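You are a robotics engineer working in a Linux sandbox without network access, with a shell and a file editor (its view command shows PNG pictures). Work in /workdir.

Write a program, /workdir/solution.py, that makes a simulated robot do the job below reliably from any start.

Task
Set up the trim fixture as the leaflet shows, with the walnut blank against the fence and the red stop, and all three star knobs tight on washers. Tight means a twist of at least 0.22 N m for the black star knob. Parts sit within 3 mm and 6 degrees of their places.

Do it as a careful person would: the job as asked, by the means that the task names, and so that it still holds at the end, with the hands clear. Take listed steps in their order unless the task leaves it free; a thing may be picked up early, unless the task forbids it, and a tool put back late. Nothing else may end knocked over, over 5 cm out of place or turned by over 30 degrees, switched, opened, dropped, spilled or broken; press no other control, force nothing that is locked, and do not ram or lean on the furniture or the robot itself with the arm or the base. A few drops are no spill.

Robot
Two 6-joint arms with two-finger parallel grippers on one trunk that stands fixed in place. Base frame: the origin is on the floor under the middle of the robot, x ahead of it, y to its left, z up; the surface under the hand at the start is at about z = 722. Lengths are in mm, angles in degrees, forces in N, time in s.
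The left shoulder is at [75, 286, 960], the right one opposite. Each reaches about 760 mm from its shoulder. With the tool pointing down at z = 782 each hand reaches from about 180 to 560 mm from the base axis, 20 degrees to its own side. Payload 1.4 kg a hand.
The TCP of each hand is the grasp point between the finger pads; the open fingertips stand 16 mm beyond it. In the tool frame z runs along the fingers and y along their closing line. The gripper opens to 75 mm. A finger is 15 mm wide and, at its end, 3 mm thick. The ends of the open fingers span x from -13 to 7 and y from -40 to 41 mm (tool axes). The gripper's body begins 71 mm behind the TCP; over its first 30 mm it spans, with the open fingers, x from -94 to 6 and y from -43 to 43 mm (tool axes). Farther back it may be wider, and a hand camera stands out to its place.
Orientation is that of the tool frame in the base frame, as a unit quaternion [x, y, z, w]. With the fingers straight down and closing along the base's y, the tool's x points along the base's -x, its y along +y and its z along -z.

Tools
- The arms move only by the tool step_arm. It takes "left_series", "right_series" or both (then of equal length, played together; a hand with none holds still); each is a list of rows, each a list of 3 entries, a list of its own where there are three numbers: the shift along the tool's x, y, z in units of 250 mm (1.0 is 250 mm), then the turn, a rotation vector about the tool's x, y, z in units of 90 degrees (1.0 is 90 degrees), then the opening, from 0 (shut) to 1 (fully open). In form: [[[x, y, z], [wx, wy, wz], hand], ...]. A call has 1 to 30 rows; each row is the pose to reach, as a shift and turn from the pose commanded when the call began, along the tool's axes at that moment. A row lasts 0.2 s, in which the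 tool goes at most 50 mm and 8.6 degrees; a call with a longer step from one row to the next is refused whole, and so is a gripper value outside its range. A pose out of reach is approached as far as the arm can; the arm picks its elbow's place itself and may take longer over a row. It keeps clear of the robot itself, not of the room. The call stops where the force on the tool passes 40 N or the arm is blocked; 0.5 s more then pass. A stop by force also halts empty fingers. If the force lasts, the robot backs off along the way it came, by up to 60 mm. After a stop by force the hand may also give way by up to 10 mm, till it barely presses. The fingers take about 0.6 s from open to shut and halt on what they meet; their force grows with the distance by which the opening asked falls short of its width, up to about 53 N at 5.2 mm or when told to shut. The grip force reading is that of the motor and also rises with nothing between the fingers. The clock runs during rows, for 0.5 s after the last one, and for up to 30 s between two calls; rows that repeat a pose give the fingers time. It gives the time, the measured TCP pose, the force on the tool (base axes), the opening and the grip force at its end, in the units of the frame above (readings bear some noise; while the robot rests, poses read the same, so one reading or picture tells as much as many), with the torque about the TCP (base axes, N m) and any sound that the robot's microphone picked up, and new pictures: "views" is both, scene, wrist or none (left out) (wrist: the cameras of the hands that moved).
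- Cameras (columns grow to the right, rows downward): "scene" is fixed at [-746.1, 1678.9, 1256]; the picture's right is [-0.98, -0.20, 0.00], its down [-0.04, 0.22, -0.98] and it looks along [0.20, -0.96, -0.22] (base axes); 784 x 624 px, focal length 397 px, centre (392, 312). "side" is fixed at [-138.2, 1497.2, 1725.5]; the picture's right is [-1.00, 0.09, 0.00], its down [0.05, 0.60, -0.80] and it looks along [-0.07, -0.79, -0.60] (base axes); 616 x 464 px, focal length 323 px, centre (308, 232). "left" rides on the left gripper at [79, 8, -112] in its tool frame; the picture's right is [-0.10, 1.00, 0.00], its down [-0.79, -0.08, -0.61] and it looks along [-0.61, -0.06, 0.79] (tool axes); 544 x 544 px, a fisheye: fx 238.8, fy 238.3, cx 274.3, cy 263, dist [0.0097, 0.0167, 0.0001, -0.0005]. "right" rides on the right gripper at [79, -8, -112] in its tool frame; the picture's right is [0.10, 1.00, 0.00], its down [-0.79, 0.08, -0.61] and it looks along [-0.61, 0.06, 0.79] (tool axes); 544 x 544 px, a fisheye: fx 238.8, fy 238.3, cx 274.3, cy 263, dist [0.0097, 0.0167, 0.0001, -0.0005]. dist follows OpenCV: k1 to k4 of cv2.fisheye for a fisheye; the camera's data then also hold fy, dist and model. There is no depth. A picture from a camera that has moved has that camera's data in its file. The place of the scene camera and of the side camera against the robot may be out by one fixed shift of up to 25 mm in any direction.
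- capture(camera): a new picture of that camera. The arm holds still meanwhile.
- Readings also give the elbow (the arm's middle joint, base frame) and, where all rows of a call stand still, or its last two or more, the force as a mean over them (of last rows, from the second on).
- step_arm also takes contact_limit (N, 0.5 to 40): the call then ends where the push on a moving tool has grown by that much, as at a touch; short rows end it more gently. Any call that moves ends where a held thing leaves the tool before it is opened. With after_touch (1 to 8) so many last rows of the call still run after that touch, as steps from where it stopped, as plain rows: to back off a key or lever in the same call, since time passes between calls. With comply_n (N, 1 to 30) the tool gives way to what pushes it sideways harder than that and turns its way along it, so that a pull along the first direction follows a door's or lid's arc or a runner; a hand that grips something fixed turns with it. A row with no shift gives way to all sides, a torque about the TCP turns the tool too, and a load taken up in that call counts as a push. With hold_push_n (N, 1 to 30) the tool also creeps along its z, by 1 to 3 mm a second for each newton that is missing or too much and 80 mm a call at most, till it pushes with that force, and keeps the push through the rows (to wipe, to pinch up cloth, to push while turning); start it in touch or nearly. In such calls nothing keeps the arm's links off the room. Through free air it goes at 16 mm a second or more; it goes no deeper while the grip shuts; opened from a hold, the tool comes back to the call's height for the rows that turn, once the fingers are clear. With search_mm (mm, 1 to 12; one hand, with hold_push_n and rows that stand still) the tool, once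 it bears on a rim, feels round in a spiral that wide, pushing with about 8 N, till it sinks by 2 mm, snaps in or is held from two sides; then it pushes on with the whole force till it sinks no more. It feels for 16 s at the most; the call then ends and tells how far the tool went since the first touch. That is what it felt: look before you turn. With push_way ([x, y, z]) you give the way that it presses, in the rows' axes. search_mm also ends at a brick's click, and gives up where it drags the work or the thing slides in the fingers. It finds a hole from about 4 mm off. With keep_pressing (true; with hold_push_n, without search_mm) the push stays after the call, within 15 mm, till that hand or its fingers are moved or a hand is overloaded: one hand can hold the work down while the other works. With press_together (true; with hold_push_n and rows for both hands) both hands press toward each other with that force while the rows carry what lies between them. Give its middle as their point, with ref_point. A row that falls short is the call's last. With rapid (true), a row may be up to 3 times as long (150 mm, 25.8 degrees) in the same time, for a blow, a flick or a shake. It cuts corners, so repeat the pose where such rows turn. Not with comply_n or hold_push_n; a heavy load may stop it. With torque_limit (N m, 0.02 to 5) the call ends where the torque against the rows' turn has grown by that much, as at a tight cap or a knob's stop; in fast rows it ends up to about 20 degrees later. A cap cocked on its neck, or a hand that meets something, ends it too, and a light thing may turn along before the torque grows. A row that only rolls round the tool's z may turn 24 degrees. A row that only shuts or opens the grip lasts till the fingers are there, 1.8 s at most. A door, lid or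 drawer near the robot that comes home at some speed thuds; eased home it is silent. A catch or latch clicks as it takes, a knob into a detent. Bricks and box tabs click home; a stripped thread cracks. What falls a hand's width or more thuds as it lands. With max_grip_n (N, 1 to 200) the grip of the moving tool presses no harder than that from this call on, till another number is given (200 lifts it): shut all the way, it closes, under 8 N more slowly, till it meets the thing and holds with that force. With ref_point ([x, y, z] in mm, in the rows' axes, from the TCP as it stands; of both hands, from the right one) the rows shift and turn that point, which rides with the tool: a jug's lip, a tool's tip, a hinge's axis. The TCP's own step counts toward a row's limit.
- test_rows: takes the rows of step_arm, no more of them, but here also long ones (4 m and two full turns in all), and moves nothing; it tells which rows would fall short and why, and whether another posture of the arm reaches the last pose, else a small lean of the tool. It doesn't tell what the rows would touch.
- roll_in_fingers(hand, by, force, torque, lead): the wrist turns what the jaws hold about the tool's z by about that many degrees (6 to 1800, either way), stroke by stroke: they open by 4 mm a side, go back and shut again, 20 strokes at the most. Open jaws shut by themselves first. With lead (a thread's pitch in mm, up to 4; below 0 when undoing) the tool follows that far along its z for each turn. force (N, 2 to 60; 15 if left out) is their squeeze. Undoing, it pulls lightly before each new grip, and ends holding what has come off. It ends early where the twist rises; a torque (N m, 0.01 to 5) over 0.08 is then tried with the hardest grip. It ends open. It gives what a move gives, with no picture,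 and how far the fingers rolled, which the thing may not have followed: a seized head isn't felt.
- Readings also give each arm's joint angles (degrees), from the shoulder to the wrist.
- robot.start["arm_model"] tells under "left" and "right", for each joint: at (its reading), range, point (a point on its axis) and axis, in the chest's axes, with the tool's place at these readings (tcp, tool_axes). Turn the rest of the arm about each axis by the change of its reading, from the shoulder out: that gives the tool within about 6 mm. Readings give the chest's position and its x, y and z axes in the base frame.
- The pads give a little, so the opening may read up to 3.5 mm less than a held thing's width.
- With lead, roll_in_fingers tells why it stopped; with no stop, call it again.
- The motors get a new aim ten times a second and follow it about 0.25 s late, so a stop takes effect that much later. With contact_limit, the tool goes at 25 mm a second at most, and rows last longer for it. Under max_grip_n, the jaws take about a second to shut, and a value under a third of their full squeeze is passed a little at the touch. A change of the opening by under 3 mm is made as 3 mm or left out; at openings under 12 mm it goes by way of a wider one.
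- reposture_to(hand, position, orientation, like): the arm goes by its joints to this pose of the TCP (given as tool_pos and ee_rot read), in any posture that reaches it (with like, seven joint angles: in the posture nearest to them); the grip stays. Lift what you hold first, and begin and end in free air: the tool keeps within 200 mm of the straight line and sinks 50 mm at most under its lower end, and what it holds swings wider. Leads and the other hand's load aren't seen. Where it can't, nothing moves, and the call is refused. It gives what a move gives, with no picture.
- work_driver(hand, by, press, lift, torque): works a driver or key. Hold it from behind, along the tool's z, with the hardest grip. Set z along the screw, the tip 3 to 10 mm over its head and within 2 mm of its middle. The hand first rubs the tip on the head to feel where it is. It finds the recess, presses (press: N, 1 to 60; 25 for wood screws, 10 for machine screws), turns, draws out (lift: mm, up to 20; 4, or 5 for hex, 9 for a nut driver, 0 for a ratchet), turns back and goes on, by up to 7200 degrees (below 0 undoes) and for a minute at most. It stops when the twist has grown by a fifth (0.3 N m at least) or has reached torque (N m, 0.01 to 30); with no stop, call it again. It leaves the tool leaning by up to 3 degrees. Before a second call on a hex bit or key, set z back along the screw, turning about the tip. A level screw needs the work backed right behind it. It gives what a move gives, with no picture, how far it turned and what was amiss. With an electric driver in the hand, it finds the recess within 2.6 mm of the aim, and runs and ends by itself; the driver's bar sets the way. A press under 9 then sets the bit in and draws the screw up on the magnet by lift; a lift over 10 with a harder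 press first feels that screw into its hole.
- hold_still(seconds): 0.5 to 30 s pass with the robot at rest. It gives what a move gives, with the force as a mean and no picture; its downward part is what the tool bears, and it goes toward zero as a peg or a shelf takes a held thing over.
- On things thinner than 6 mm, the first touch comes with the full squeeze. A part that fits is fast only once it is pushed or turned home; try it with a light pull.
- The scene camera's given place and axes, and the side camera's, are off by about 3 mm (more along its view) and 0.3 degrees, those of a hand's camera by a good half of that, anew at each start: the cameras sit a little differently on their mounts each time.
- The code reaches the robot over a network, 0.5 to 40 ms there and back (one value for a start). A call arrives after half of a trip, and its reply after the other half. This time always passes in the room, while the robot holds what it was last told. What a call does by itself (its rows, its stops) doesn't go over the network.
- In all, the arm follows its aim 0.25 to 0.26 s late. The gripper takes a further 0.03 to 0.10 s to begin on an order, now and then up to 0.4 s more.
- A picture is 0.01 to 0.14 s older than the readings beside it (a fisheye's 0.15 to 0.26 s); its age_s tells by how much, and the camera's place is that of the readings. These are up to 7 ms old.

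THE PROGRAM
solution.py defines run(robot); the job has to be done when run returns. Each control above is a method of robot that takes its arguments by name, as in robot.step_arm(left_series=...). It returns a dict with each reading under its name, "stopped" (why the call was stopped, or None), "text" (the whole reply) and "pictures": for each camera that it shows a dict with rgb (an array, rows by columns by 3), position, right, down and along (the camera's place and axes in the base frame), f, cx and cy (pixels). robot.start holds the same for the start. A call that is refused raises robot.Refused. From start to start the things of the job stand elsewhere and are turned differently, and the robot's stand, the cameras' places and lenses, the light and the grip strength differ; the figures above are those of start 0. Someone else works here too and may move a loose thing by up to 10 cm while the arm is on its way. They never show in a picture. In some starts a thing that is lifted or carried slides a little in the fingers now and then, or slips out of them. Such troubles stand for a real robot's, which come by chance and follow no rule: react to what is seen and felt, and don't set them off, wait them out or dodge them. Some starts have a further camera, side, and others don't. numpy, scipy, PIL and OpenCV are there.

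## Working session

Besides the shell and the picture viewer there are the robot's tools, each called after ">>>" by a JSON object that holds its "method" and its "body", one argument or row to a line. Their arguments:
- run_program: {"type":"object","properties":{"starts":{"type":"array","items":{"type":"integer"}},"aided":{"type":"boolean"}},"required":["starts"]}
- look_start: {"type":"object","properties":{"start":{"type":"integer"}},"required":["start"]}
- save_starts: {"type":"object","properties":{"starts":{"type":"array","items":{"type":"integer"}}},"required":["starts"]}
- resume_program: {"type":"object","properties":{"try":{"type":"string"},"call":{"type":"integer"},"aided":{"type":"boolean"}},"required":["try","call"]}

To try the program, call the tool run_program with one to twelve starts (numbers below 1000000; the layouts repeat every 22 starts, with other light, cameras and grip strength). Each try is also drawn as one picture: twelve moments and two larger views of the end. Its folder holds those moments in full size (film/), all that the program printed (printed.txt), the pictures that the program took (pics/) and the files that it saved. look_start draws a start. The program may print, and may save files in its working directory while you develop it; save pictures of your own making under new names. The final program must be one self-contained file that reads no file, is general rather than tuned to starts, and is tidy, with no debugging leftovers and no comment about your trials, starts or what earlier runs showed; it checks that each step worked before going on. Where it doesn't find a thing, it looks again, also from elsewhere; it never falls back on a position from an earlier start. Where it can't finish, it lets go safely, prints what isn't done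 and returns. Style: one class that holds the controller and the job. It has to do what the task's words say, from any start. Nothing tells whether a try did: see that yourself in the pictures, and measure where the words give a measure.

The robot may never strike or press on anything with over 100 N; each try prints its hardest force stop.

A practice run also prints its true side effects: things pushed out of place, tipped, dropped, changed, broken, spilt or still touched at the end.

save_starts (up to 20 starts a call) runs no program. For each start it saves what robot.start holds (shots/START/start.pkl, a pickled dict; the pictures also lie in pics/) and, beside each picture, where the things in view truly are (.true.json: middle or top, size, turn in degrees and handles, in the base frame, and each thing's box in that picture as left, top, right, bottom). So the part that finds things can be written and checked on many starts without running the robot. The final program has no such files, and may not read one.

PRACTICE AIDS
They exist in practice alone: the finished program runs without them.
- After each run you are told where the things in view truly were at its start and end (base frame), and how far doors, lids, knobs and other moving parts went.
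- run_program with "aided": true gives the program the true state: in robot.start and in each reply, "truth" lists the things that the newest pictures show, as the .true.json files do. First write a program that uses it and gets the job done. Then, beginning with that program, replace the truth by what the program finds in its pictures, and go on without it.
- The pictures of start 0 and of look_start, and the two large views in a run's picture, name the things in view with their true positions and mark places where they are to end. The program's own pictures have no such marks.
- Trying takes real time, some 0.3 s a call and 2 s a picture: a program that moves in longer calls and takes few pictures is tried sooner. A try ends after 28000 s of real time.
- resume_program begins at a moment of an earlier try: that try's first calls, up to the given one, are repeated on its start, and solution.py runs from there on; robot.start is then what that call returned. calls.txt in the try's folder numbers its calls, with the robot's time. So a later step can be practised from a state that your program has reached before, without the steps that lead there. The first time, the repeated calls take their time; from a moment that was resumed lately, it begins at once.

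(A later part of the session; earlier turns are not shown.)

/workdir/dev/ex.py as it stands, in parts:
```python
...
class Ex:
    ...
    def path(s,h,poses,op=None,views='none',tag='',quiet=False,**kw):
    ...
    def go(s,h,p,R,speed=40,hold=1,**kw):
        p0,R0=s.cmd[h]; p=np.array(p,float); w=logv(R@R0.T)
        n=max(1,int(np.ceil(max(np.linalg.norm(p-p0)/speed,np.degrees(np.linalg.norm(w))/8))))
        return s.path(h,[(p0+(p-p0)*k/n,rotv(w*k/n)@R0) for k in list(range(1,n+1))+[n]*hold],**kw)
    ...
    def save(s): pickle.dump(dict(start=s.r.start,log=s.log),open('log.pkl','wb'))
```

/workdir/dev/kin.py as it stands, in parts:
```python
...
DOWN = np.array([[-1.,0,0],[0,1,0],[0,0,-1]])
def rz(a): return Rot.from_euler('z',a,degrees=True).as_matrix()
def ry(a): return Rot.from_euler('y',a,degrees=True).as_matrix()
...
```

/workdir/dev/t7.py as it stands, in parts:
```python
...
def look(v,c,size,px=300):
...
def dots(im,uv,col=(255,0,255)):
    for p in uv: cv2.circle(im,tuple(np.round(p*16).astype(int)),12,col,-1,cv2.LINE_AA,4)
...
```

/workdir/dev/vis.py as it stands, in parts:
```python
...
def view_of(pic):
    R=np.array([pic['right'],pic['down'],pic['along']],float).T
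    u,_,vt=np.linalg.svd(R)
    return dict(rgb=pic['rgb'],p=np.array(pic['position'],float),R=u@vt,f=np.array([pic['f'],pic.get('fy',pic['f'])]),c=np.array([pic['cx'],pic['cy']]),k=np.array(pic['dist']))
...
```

View /tmp/a.png

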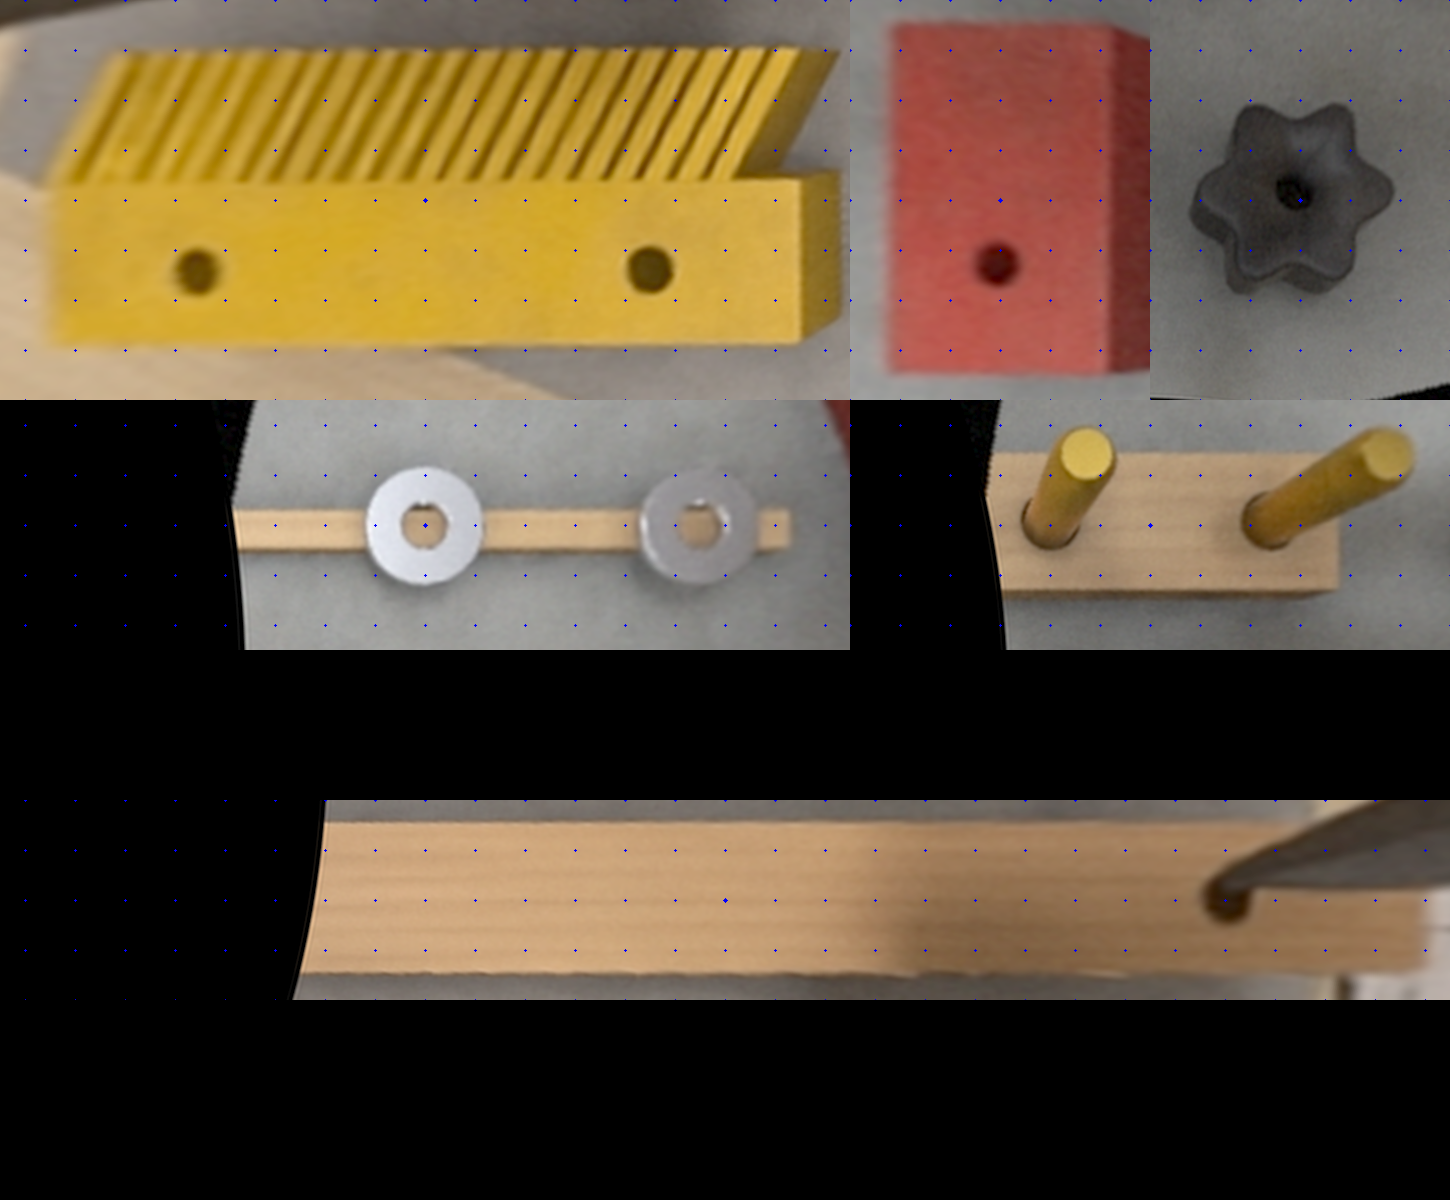

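```bash
cd /workdir
cat > solution.py <<'E'
import sys; sys.path.insert(0,'/workdir/dev')
from ex import *
def run(robot):
    e=Ex(robot)
    e.go('left',[380,130,900],DOWN,quiet=True)
    e.go('right',[400,-130,900],DOWN,quiet=True)
    for op in (1,.66,.33,.13,0):
        for h in ('left','right'): e.go(h,*e.cmd[h],op=op,hold=6,views='wrist',tag='open',quiet=True)
    for h in ('left','right'): e.go(h,*e.cmd[h],op=1,hold=4,quiet=True)
    e.go('right',[380,-100,900],rz(90)@ry(-10)@DOWN,quiet=True)
    e.go('right',[370,-10,960],rz(90)@ry(-35)@DOWN,views='wrist',tag='see',hold=3,quiet=True)
    e.go('right',[370,-60,960],rz(90)@ry(-35)@DOWN,quiet=True)
    e.go('left',[380,130,900],rz(-80)@DOWN,quiet=True)
    e.go('right',[370,-10,960],rz(90)@ry(-35)@DOWN,views='wrist',tag='see',hold=3,quiet=True)
    e.go('right',[370,-60,960],rz(90)@ry(-35)@DOWN,quiet=True)
    e.go('left',[380,200,900],rz(70)@DOWN,quiet=True)
    e.go('right',[370,-10,960],rz(90)@ry(-35)@DOWN,views='wrist',tag='see',hold=3,quiet=True)
    e.save()
E
```

```text
(no output)
```

>>> {"method": "run_program", "body": {
  "starts": [5]
}}

```text
start 5: the program ran to its end; ended at 45 s after 22 calls; force stops 0; side effects: none; picture: runs/008_start5/film.png
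truly, at the start (base frame, mm): brass dowel pin middle [460.0, -283.0, 759.0], turned -90.0 degrees; brass dowel pin middle [460.0, -327.0, 759.0], turned -90.0 degrees; beech fence bar middle [545.0, 245.0, 749.0], turned 0.0 degrees; red stop block middle [606.0, -156.0, 742.0], turned 84.0 degrees; walnut edging blank middle [545.0, 305.0, 744.0], turned 0.0 degrees; yellow featherboard middle [630.0, 413.0, 742.0], turned -59.0 degrees; thick steel washer middle [460.0, -222.0, 743.0], turned -90.0 degrees; thick steel washer middle [515.0, -222.0, 743.0], turned -90.0 degrees; thick steel washer middle [570.0, -222.0, 743.0], turned -90.0 degrees; black star knob middle [365.0, -151.0, 739.0], turned 80.0 degrees; black star knob middle [532.0, -315.0, 746.0], turned -86.0 degrees; black star knob middle [642.0, -278.0, 746.0], turned 6.0 degrees; studded fixture plate middle [510.0, 40.0, 759.0], turned -90.0 degrees; fixture parts board middle [545.0, 40.0, 735.0], turned -90.0 degrees
truly, at the end (base frame, mm): brass dowel pin middle [460.0, -283.0, 759.0], turned -90.0 degrees; brass dowel pin middle [460.0, -327.0, 759.0], turned -90.0 degrees; beech fence bar middle [545.0, 245.0, 749.0], turned 0.0 degrees; red stop block middle [606.0, -156.0, 742.0], turned 84.0 degrees; walnut edging blank middle [545.0, 305.0, 744.0], turned 0.0 degrees; yellow featherboard middle [630.0, 413.0, 742.0], turned -59.0 degrees; thick steel washer middle [460.0, -222.0, 743.0], turned -90.0 degrees; thick steel washer middle [515.0, -222.0, 743.0], turned -90.0 degrees; thick steel washer middle [570.0, -222.0, 743.0], turned -90.0 degrees; black star knob middle [365.0, -151.0, 739.0], turned 80.0 degrees; black star knob middle [532.0, -315.0, 746.0], turned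 -86.0 degrees; black star knob middle [642.0, -278.0, 746.0], turned 6.0 degrees; studded fixture plate middle [510.0, 40.0, 759.0], turned -90.0 degrees; fixture parts board middle [545.0, 40.0, 735.0], turned -90.0 degrees
```

```bash
cd /workdir/dev; cat > t12.py <<'E'
from t7 import *
import glob
D=pickle.load(open(sorted(glob.glob('../runs/*_start5/log.pkl'))[-1],'rb'))
ims=[]
for l in D['log']:
    if l['tag']=='see':
        r=l['rep']; v=view_of(r['pictures']['right']); p=np.array(r['left_tool_pos']); R=Rot.from_quat(r['left_ee_rot']).as_matrix()
        im,to=look(v,p+R@[0,0,-90],300,520); im=(255*(im/255.)**0.55).astype(np.uint8)
        side=abs(R[1,1])>0.7
        g=np.array([(x,0,z) if side else (0,x,z) for x in range(-120,121,20) for z in range(-200,21,20)],float)
        dots(im,to(p+g@R.T)); dots(im,to(p+np.array([[0,0,0.],[79,8,-112]])@R.T),(0,255,0))
        ims.append(im)
save(ims,3)
E
python3 t12.py
```

```text
(no output)
```

View /tmp/a.png

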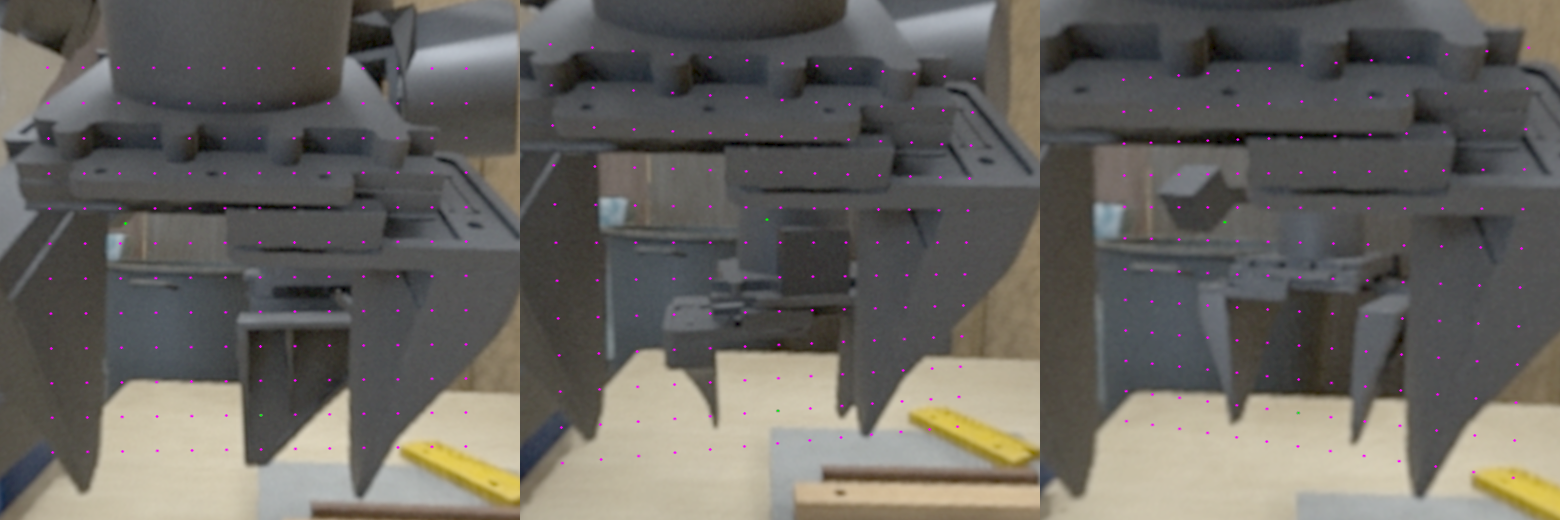

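```bash
cd /workdir; cat > solution.py <<'E'
import sys; sys.path.insert(0,'/workdir/dev')
from ex import *
def run(robot):
    e=Ex(robot)
    e.go('left',[380,130,830],DOWN,quiet=True)
    e.go('right',[380,-130,950],rz(60)@ry(-30)@DOWN,quiet=True)
    for yaw,p in ((0,[380,110,830]),(-85,[380,130,830]),(60,[380,150,830])):
        e.go('right',[370,-100,1010],rz(75)@ry(-80)@DOWN,quiet=True)
        e.go('left',p,rz(yaw)@DOWN,quiet=True)
        e.go('right',[370,-10,1000],rz(85)@ry(-80)@DOWN,views='wrist',tag='see',hold=3)
    e.save()
E
```

```text
(no output)
```

>>> {"method": "run_program", "body": {
  "starts": [5]
}}

```text
start 5: the program ran to its end; ended at 23 s after 11 calls; force stops 0; side effects: none; picture: runs/009_start5/film.png
truly, at the start (base frame, mm): brass dowel pin middle [460.0, -283.0, 759.0], turned -90.0 degrees; brass dowel pin middle [460.0, -327.0, 759.0], turned -90.0 degrees; beech fence bar middle [545.0, 245.0, 749.0], turned 0.0 degrees; red stop block middle [606.0, -156.0, 742.0], turned 84.0 degrees; walnut edging blank middle [545.0, 305.0, 744.0], turned 0.0 degrees; yellow featherboard middle [630.0, 413.0, 742.0], turned -59.0 degrees; thick steel washer middle [460.0, -222.0, 743.0], turned -90.0 degrees; thick steel washer middle [515.0, -222.0, 743.0], turned -90.0 degrees; thick steel washer middle [570.0, -222.0, 743.0], turned -90.0 degrees; black star knob middle [365.0, -151.0, 739.0], turned 80.0 degrees; black star knob middle [532.0, -315.0, 746.0], turned -86.0 degrees; black star knob middle [642.0, -278.0, 746.0], turned 6.0 degrees; studded fixture plate middle [510.0, 40.0, 759.0], turned -90.0 degrees; fixture parts board middle [545.0, 40.0, 735.0], turned -90.0 degrees
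truly, at the end (base frame, mm): brass dowel pin middle [460.0, -283.0, 759.0], turned -90.0 degrees; brass dowel pin middle [460.0, -327.0, 759.0], turned -90.0 degrees; beech fence bar middle [545.0, 245.0, 749.0], turned 0.0 degrees; red stop block middle [606.0, -156.0, 742.0], turned 84.0 degrees; walnut edging blank middle [545.0, 305.0, 744.0], turned 0.0 degrees; yellow featherboard middle [630.0, 413.0, 742.0], turned -59.0 degrees; thick steel washer middle [460.0, -222.0, 743.0], turned -90.0 degrees; black star knob middle [365.0, -151.0, 739.0], turned 80.0 degrees; black star knob middle [532.0, -315.0, 746.0], turned -86.0 degrees; black star knob middle [642.0, -278.0, 746.0], turned 6.0 degrees; studded fixture plate middle [510.0, 40.0, 759.0], turned -90.0 degrees; fixture parts board middle [545.0, 40.0, 735.0], turned -90.0 degrees; trim fixture leaflet middle [820.0, 42.0, 855.0], turned -90.0 degrees
see right cmd [ 370.  -10. 1000.] err [-5.4 -3.3 -3.9] [-0.2  0.9  0.4] dq [-0.29 -0.57  1.21  0.3  -0.71 -0.06] F [-2.6, -1.6, -0.7] [0.03, 0.03, 0.01] None t 9.1 4.08
see right cmd [ 370.  -10. 1000.] err [-6.2 -3.8 -2.5] [-0.4  0.6  0.2] dq [-0.19 -1.07  1.11  1.1  -0.31 -0.46] F [-2.1, -1.8, -0.2] [-0.01, 0.01, 0.02] None t 15.0 3.9
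see right cmd [ 370.  -10. 1000.] err [-5.7 -3.2 -4.9] [-0.4  0.9  0.2] dq [-0.19 -0.57  1.31  0.5  -0.41 -0.26] F [-3.2, -1.6, -0.1] [-0.02, 0.04, 0.0] None t 22.6 3.74
```

```bash
cd /workdir/dev; python3 t12.py
```

```text
(no output)
```

View /tmp/a.png

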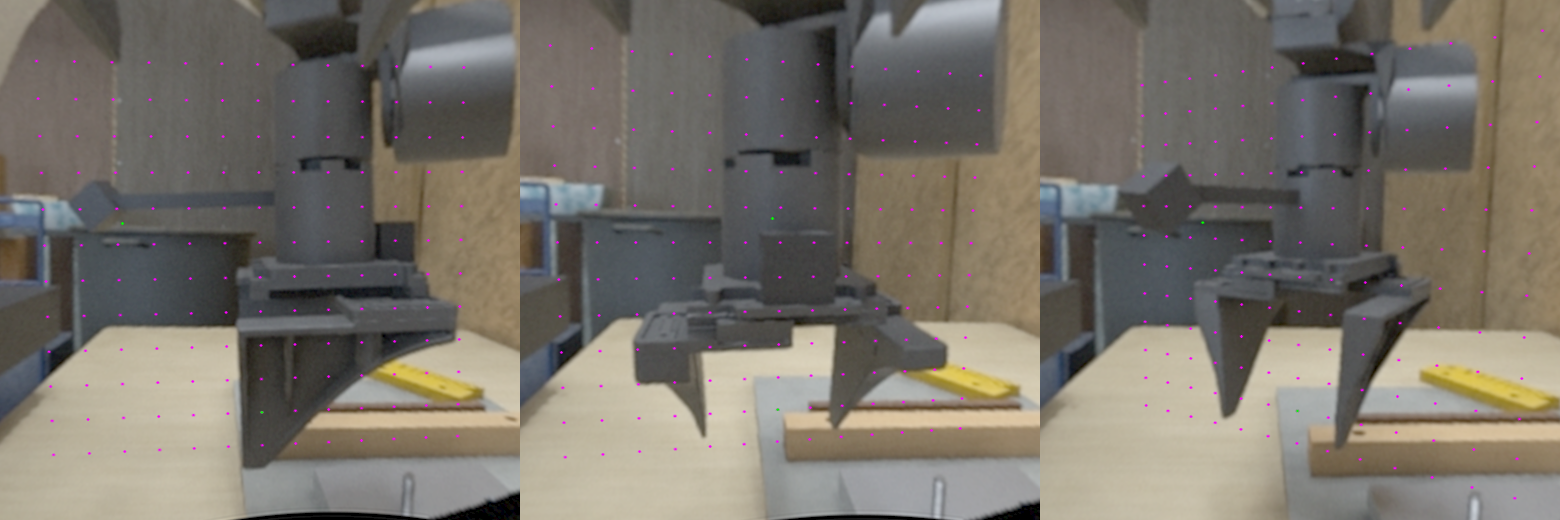

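```bash
cd /workdir; ls; ls dev runs; cat dev/kin.py dev/ex.py
```

```text
dev
mont.py
pics
runs
shots
solution.py
start0
tab.py
dev:
G.pkl
__pycache__
cal0.pkl
cal5.pkl
edges.py
ex.py
kin.py
t1.py
t10.py
t11.py
t12.py
t2.py
t3.py
t4.py
t5.py
t6.py
t7.py
t8.py
t9.py
vis.py

runs:
002_start1
004_start0
005_start0
006_start0
007_start0
007_start5
008_start5
009_start5
import numpy as np
from scipy.spatial.transform import Rotation as Rot
DOWN = np.array([[-1.,0,0],[0,1,0],[0,0,-1]])
def rz(a): return Rot.from_euler('z',a,degrees=True).as_matrix()
def ry(a): return Rot.from_euler('y',a,degrees=True).as_matrix()
def rx(a): return Rot.from_euler('x',a,degrees=True).as_matrix()
def rotv(v):
    a=np.sqrt(v@v)
    if a<1e-12: return np.eye(3)
    k=v/a; K=np.array([[0,-k[2],k[1]],[k[2],0,-k[0]],[-k[1],k[0],0]])
    return np.eye(3)+np.sin(a)*K+(1-np.cos(a))*K@K
def logv(R): return Rot.from_matrix(R).as_rotvec()
J=[0,1,3,4,5,6]
class Kin:
    def __init__(s,m,chest):
        s.at=np.array(m['at'])[J]; s.rng=np.array(m['range'])[J]
        s.pt=np.array(m['point'])[J]+chest; ax=np.array(m['axis'])[J]; s.ax=ax/np.linalg.norm(ax,axis=1)[:,None]
        s.tcp=np.array(m['tcp'])+chest; s.R=Rot.from_matrix(np.array(m['tool_axes']).T).as_matrix()
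    def fk(s,q,jac=False):
        R=np.eye(3);t=np.zeros(3);P=[];A=[]
        for i in range(6):
            P.append(R@s.pt[i]+t);A.append(R@s.ax[i])
            Ri=rotv(s.ax[i]*np.radians(q[i]-s.at[i]))
            t=t+R@(s.pt[i]-Ri@s.pt[i]);R=R@Ri
        p=R@s.tcp+t
        if not jac: return p,R@s.R
        A=np.array(A);P=np.array(P)
        return p,R@s.R,np.vstack([np.cross(A,p-P).T,A.T])*np.pi/180,P
    def ik(s,p,R,q=None):
        q=np.array([0,40,70,60,90,0.]) if q is None else np.array(q,float)
        W=np.array([1,1,1,200,200,200.])
        for it in range(40):
            pp,RR,Jm,_=s.fk(q,True)
            e=np.r_[p-pp,logv(R@RR.T)]*W
            if np.linalg.norm(e)<0.01: break
            A=Jm*W[:,None]
            dq=np.linalg.solve(A.T@A+0.01*np.eye(6),A.T@e)
            q=np.clip(q+dq*min(1,20/np.abs(dq).max()),s.rng[:,0],s.rng[:,1])
        return q,np.linalg.norm(e)
import os, pickle, time
import numpy as np
from kin import *
class Ex:
    def __init__(s, robot):
        s.r=robot; s.last=robot.start; s.log=[]
        s.K={h:Kin(robot.start['arm_model'][h],np.array([0,0,960.])) for h in('left','right')}
        s.cmd={h:s.read(h) for h in ('left','right')}
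        s.open={'left':1.,'right':1.}
    def read(s,h):
        return np.array(s.last[h+'_tool_pos'],float), Rot.from_quat(s.last[h+'_ee_rot']).as_matrix()
    def q(s,h): return np.array(s.last[h+'_joint angles'])[J]
    def path(s,h,poses,op=None,views='none',tag='',quiet=False,**kw):
        p0,R0=s.cmd[h]
        if op is None: op=s.open[h]
        rows=[[list(R0.T@(p-p0)/250),list(np.degrees(logv(R0.T@R))/90),op] for p,R in poses]
        t=time.time()
        s.last=s.r.step_arm(**{h+'_series':rows},views=views,**kw)
        p,R=poses[-1]
        s.cmd[h]=(p,R); s.open[h]=op
        q,Q=s.read(h)
        qc,e=s.K[h].ik(p,R,s.q(h))
        s.log.append(dict(h=h,cmd=(p,R),qc=qc,tag=tag,rep=s.last))
        if not quiet: print(tag,h,'cmd',np.round(p,1),'err',np.round(q-p,1),np.round(np.degrees(logv(Q@R.T)),1),'dq',np.round(s.q(h)-qc,2),'F',s.last[h+'_contact_force'],s.last[h+'_torque'],s.last['stopped'],'t',s.last['time'],round(time.time()-t,2))
        return s.last
    def go(s,h,p,R,speed=40,hold=1,**kw):
        p0,R0=s.cmd[h]; p=np.array(p,float); w=logv(R@R0.T)
        n=max(1,int(np.ceil(max(np.linalg.norm(p-p0)/speed,np.degrees(np.linalg.norm(w))/8))))
        return s.path(h,[(p0+(p-p0)*k/n,rotv(w*k/n)@R0) for k in list(range(1,n+1))+[n]*hold],**kw)
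    def goq(s,h,q,**kw):
        return s.go(h,*s.K[h].fk(q),**kw)
    def pose(s,h,x,y,z,tilt,psi=0):
        az=np.degrees(np.arctan2(y-(300 if h=='left' else -300),x-60))
        return np.array([x,y,z],float), rz(az+psi)@ry(-tilt)@DOWN
    def save(s): pickle.dump(dict(start=s.r.start,log=s.log),open('log.pkl','wb'))
```

```bash
cd /workdir; cat dev/vis.py dev/edges.py dev/t4.py; cat tab.py
```

```text
import numpy as np, cv2
from kin import *
def view_of(pic):
    R=np.array([pic['right'],pic['down'],pic['along']],float).T
    u,_,vt=np.linalg.svd(R)
    return dict(rgb=pic['rgb'],p=np.array(pic['position'],float),R=u@vt,f=np.array([pic['f'],pic.get('fy',pic['f'])]),c=np.array([pic['cx'],pic['cy']]),k=np.array(pic['dist']))
def project(v,X):
    P=(np.asarray(X,float)-v['p'])@v['R']
    r=np.hypot(P[...,0],P[...,1])+1e-9; t=np.arctan2(r,P[...,2]); t2=t*t; k=v['k']
    d=t*(1+t2*(k[0]+t2*(k[1]+t2*(k[2]+t2*k[3]))))
    return P[...,:2]*(d/r)[...,None]*v['f']+v['c']
def rays(v,uv):
    m=(np.asarray(uv,float)-v['c'])/v['f']; d=np.hypot(m[...,0],m[...,1])+1e-9; t=d.copy(); k=v['k']
    for _ in range(8):
        t2=t*t; t=d/(1+t2*(k[0]+t2*(k[1]+t2*(k[2]+t2*k[3]))))
    return np.concatenate([m*(np.sin(t)/d)[...,None],np.cos(t)[...,None]],-1)@v['R'].T
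def onplane(v,uv,z):
    d=rays(v,uv); return v['p']+d*((z-v['p'][2])/d[...,2])[...,None]
def seg(a,b,step=4):
    a=np.array(a,float);b=np.array(b,float);n=max(2,int(np.linalg.norm(b-a)/step)); return a+(b-a)*np.linspace(0,1,n)[:,None]
def rect(x0,x1,y0,y1,z):
    c=[(x0,y0,z),(x1,y0,z),(x1,y1,z),(x0,y1,z)]; return [seg(c[i],c[(i+1)%4]) for i in range(4)]
def draw(v,lines,s=2,col=(255,0,255),im=None):
    if im is None: im=cv2.resize(np.ascontiguousarray(v['rgb']),None,fx=s,fy=s,interpolation=cv2.INTER_CUBIC)
    for L in lines:
        uv=(project(v,L)+0.5)*s-0.5
        cv2.polylines(im,[np.round(uv*16).astype(np.int32)],False,col,1,cv2.LINE_AA,4)
    return im
def ortho(v,x0,x1,y0,y1,z,res=0.5):
    X,Y=np.meshgrid(np.arange(x1,x0,-res),np.arange(y1,y0,-res),indexing='ij')
    uv=project(v,np.stack([X,Y,np.full_like(X,z)],-1)).astype(np.float32)
    return cv2.remap(np.ascontiguousarray(v['rgb']),uv[...,0],uv[...,1],cv2.INTER_CUBIC)
def save(ims,cols,f='/tmp/a.png'):
    h=max(i.shape[0] for i in ims);w=max(i.shape[1] for i in ims);rows=(len(ims)+cols-1)//cols
    M=np.zeros((h*rows,w*cols,3),np.uint8)
    for k,i in enumerate(ims): M[(k//cols)*h:(k//cols)*h+i.shape[0],(k%cols)*w:(k%cols)*w+i.shape[1]]=i
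    cv2.imwrite(f,M[...,::-1])
import numpy as np, cv2
from types import SimpleNamespace as NS
from kin import rotv, logv
from vis import project, rays, view_of, save, onplane, ortho

def circle(r,n=24,at=(0,0)):
    a=np.arange(n)*2*np.pi/n
    return np.c_[np.cos(a),np.sin(a)]*r+at
def oblong(x0,x1,y0,y1): return np.array([(x0,y0),(x1,y0),(x1,y1),(x0,y1)],float)
def loop(poly,z,step=3):
    X=[];T=[];W=[]
    for a,b in zip(poly,np.roll(poly,-1,0)):
        L=np.linalg.norm(b-a); n=max(1,int(L/step)); u=(np.arange(n)+.5)/n
        X.append(np.c_[a+np.outer(u,b-a),np.full(n,z)]);T.append(np.tile(np.r_[(b-a)/L,0],(n,1)));W.append(np.full(n,L/n))
    return np.vstack(X),np.vstack(T)*np.concatenate(W)[:,None]
def ring(r,z,at=(0,0),n=16):
    c=circle(1,n); return np.c_[c*r+at,np.full(n,z)],np.c_[-c[:,1],c[:,0],np.zeros(n)]*2*np.pi*r/n
def post(x,y,z0,z1,step=3,n=None):
    n=n or max(1,int((z1-z0)/step)); z=z0+(np.arange(n)+.5)/n*(z1-z0)
    return np.c_[np.full(n,x),np.full(n,y),z],np.tile([0,0,(z1-z0)/n],(n,1))
def prism(poly,z0,z1):
    d=np.roll(poly,-1,0)-poly; n=np.c_[d[:,1],-d[:,0]]; n/=np.linalg.norm(n,axis=1)[:,None]
    return np.vstack([np.c_[n,np.zeros(len(n)),(n*poly).sum(1)],[0,0,1,z1],[0,0,-1,-z0]])
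def blocked(eye,X,planes,grow):
    room=planes[:,3]+grow-planes[:,:3]@eye; rate=(X-eye)@planes[:,:3].T
    t=room/np.where(np.abs(rate)<1e-9,1e-9,rate)
    enter=np.where(rate<0,t,0).max(1); leave=np.where(rate>=0,t,1).min(1)
    return enter<np.minimum(leave,1)
def prep(v):
    v['log']=cv2.GaussianBlur(v['rgb'].astype(np.float32),(0,0),0.6)
    return v
def samp(im,uv):
    return cv2.remap(im,uv[...,0].astype(np.float32),uv[...,1].astype(np.float32),cv2.INTER_LINEAR,borderMode=cv2.BORDER_REPLICATE)
def find_edges(v,X,T,reach,hint=None,K=4,g0=0.03):
    uv=project(v,X); t=(project(v,X+T*0.01)-uv)*100; size=np.linalg.norm(t,axis=1)+1e-9; t/=size[:,None]
    n=np.c_[-t[:,1],t[:,0]]
    s=np.arange(-reach-2,reach+3.)
    P=uv[:,None]+n[:,None]*s[None,:,None]
    c=sum(samp(v['log'],P+k*t[:,None]) for k in (-1.3,0,1.3))/3
    g=(c[:,2:]-c[:,:-2])/2
    m=np.sqrt((g*g).mean(-1)+3*g.var(-1))
    if hint is not None:
        has=np.abs(hint).sum(1)>0
        m[has]=np.maximum(0,np.einsum('nsc,nc->ns',g[has],hint[has]))
    m=m*(samp(v['free'],P[:,1:-1])>0.99)
    a,b,d=m[:,:-2],m[:,1:-1],m[:,2:]
    peak=np.where((b>a)&(b>=d)&(a>0)&(d>0),b,0)
    order=np.argsort(-peak,1)[:,:K]; take=lambda z:np.take_along_axis(z,order,1)
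    a,b,d,peak=take(a),take(b),take(d),take(peak)
    off=s[2:-2][order]+np.clip(0.5*(a-d)/np.minimum(a-2*b+d,-1e-9),-.5,.5)
    peak=peak/(take(c.mean(-1)[:,2:-2])+25)
    w=peak**2/(peak**2+g0**2)*(peak>0.35*g0)
    return NS(uv=uv,n=n,off=off,w=w,share=np.minimum(1,size/4))
def pixel_jac(v,X,n,pivot):
    uv=project(v,X); G=np.stack([((project(v,X+e*0.01)-uv)*n).sum(1)*100 for e in np.eye(3)],1)
    return np.c_[G,np.cross(X-pivot,G)]
def agree(E,pred,sig):
    r=E.off-pred[...,None]
    return (E.w/(1+(r/sig)**2)**2)
def irls(E,Jm,x,info,x0,sigs,noise=0.8):
    for sig in sigs:
        a=agree(E,Jm@x,sig); k=a.argmax(1)[:,None]
        w=np.take_along_axis(a,k,1)[:,0]*E.share/noise**2; y=np.take_along_axis(E.off,k,1)[:,0]
        H=Jm.T@(Jm*w[:,None])
        x=np.linalg.solve(H+info,Jm.T@(w*y)+info@x0)
    score=(agree(E,Jm@x,sigs[-1]).max(1)*E.share).sum()
    return x,H,score
from edges import *
from vis import draw
from kin import *
import pickle,sys,time
G=dict(pz=746.,holes=[(555,100),(555,-100)],hr=5.5,studs=[(487,85),(487,-10),(497,-115)],sr=4.)
def model(Y0,eye,G,detail=True):
    parts=[]
    B=oblong(385,705,Y0-400,Y0+400); e=G.get('e',0); P=oblong(440+e,580-e,Y0-150+e,Y0+150-e); P0=oblong(440,580,Y0-150,Y0+150)
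    def add(p,h): parts.append((p[0],p[1],np.tile(h,(len(p[0]),1))))
    add(loop(B,734,5),np.array([1,0,-1])*0.8)
    add(loop(P,G['pz'],3.07),[0,0,0]); add(loop(P0,734),[0,0,0])
    L=np.ones(3)/3
    if detail:
        for x,y in G['holes']:
            c=np.array([x,Y0+y]); d=eye[:2]-c; d/=np.linalg.norm(d)
            add(ring(G['hr'],G['pz']-G.get('hz',0),c+d*G.get('hs',0)),L)
        for x,y in G['studs']:
            c=np.array([x,Y0+y]); d=eye[:2]-c; D=np.linalg.norm(d); a=np.arctan2(d[1],d[0]); b=np.arccos(min(1,G['sr']/D))
            for s in (1,-1): add(post(*(c+G['sr']*np.array([np.cos(a+s*b),np.sin(a+s*b)])),G['pz']+1,781,n=10),L*s)
            k=a+np.linspace(-.9,.9,5); add((np.c_[c+G['sr']*np.c_[np.cos(k),np.sin(k)],np.full(5,G['pz'])],np.c_[-np.sin(k),np.cos(k),0*k]*1.8),L)
    X,T,hint=[np.vstack([p[i] for p in parts]) for i in range(3)]
    ok=~blocked(eye,X,prism(P0,734,G['pz']),-0.3)|(X[:,2]>740)
    return X,T,hint.astype(np.float32),ok
def free_mask(v):
    b=cv2.GaussianBlur(v['rgb'].astype(np.float32),(0,0),1.2).max(-1)
    u,w=np.meshgrid(np.arange(544),np.arange(544))
    m=np.zeros((544,544),np.uint8)
    for poly in ([(216,222),(205,228),(120,330),(200,440),(200,544),(340,544),(340,440),(432,330),(342,222),(328,228),(328,335),(212,335)],):
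        cv2.fillPoly(m,[np.array(poly)],1)
    m=cv2.dilate(m,np.ones((13,13),np.uint8))&cv2.dilate((b<75).astype(np.uint8),np.ones((5,5),np.uint8))
    v['free']=((m==0)&(np.hypot(u-v['c'][0],w-v['c'][1])<262)&(u>2)&(u<541)&(w>2)&(w<541)).astype(np.float32)
def shifted(v0,x,pivot):
    w=dict(v0); R=rotv(x[3:]); w['p']=pivot+x[:3]+R@(v0['p']-pivot); w['R']=R@v0['R']; return w
def locate(v0,pivot,Y0,x0,cov,G,detail=True,rng=np.random.default_rng(0)):
    info=np.linalg.inv(cov); x=x0.copy(); C=cov
    for it in range(4):
        v=shifted(v0,x,pivot); X,T,hint,ok=model(Y0,v['p'],G,detail)
        ok&=samp(v['free'],project(v,X)[None])[0]>0.5
        X,T,hint=X[ok],T[ok],hint[ok]
        E=find_edges(v,X,T,1,hint); Jm=-pixel_jac(v,X,E.n,pivot+x[:3])
        sd=np.sqrt(np.einsum('ni,ij,nj->n',Jm,C,Jm)); reach=int(np.clip(2.5*np.percentile(sd,80),4,50))
        E=find_edges(v,X,T,reach,hint)
        if reach>5:
            sig=reach/5; sub=slice(None,None,2); Es=NS(off=E.off[sub],w=E.w[sub])
            S=rng.multivariate_normal(np.zeros(6),C,1500); S[0]=0
            sc=(agree(Es,S@Jm[sub].T,sig).max(-1)*E.share[sub]*(1+2*(hint[sub,0]>0.5))).sum(1)
            res=[irls(E,Jm,S[k],info,x0-x,np.geomspace(sig*1.5,1.5,8)) for k in np.argsort(-sc)[:12]]
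            d,H,score=max(res,key=lambda r:r[2]-0.5*(x+r[0]-x0)@info@(x+r[0]-x0))
            C=C/9
        else:
            d,H,score=irls(E,Jm,np.zeros(6),info,x0-x,[2,1.5,1,1,.8,.8]); C=C/9
        x=np.r_[x[:3]+d[:3],logv(rotv(d[3:])@rotv(x[3:]))]
    return x,H,score,E.share.sum()
if __name__=='__main__':
  np.set_printoptions(suppress=True,linewidth=200)
  for st,Y0 in ((0,140),(5,40)):
    am,out=pickle.load(open(f'cal{st}.pkl','rb'))
    t=time.time()
    for i,o in enumerate(out):
        v=prep(dict(o['v'])); free_mask(v)
        cov=np.diag(np.r_[[7]*3,[np.radians(3)]*3]**2)
        x,H,sc,n=locate(v,o['tool'][0],Y0,np.zeros(6),cov,G,False)
        o.update(x=x,H=H,sc=sc,nn=n)
        if i%5==0: print(st,i,o['h'],int(sc),int(n),np.round(x[:3],1),np.round(np.degrees(o['tool'][1].T@x[3:]),1),np.round(o['q']))
    print(time.time()-t)
    pickle.dump((am,out),open(f'cal{st}.pkl','wb'))
import json,glob,pickle,sys
for s in range(22):
    th={}
    for f in glob.glob(f'shots/{s}/pics/*.true.json'):
        for t in json.load(open(f))['things']:
            th[(t['name'],tuple(t['centre']))]=t
    if not th: continue
    d=pickle.load(open(f'shots/{s}/start.pkl','rb'))
    print('== start',s,d['left_tool_pos'],d['right_tool_pos'],d['chest position'],d['chest axes'],list(d['pictures']))
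    for k in sorted(th):
        t=th[k]; print('   ',t['name'],t['centre'],t['size'],t['yaw'],t['tilt'],t['foot_top_z'],{a:b for a,b in t.items() if a not in('name','centre','size','yaw','tilt','foot_top_z','box')})
```

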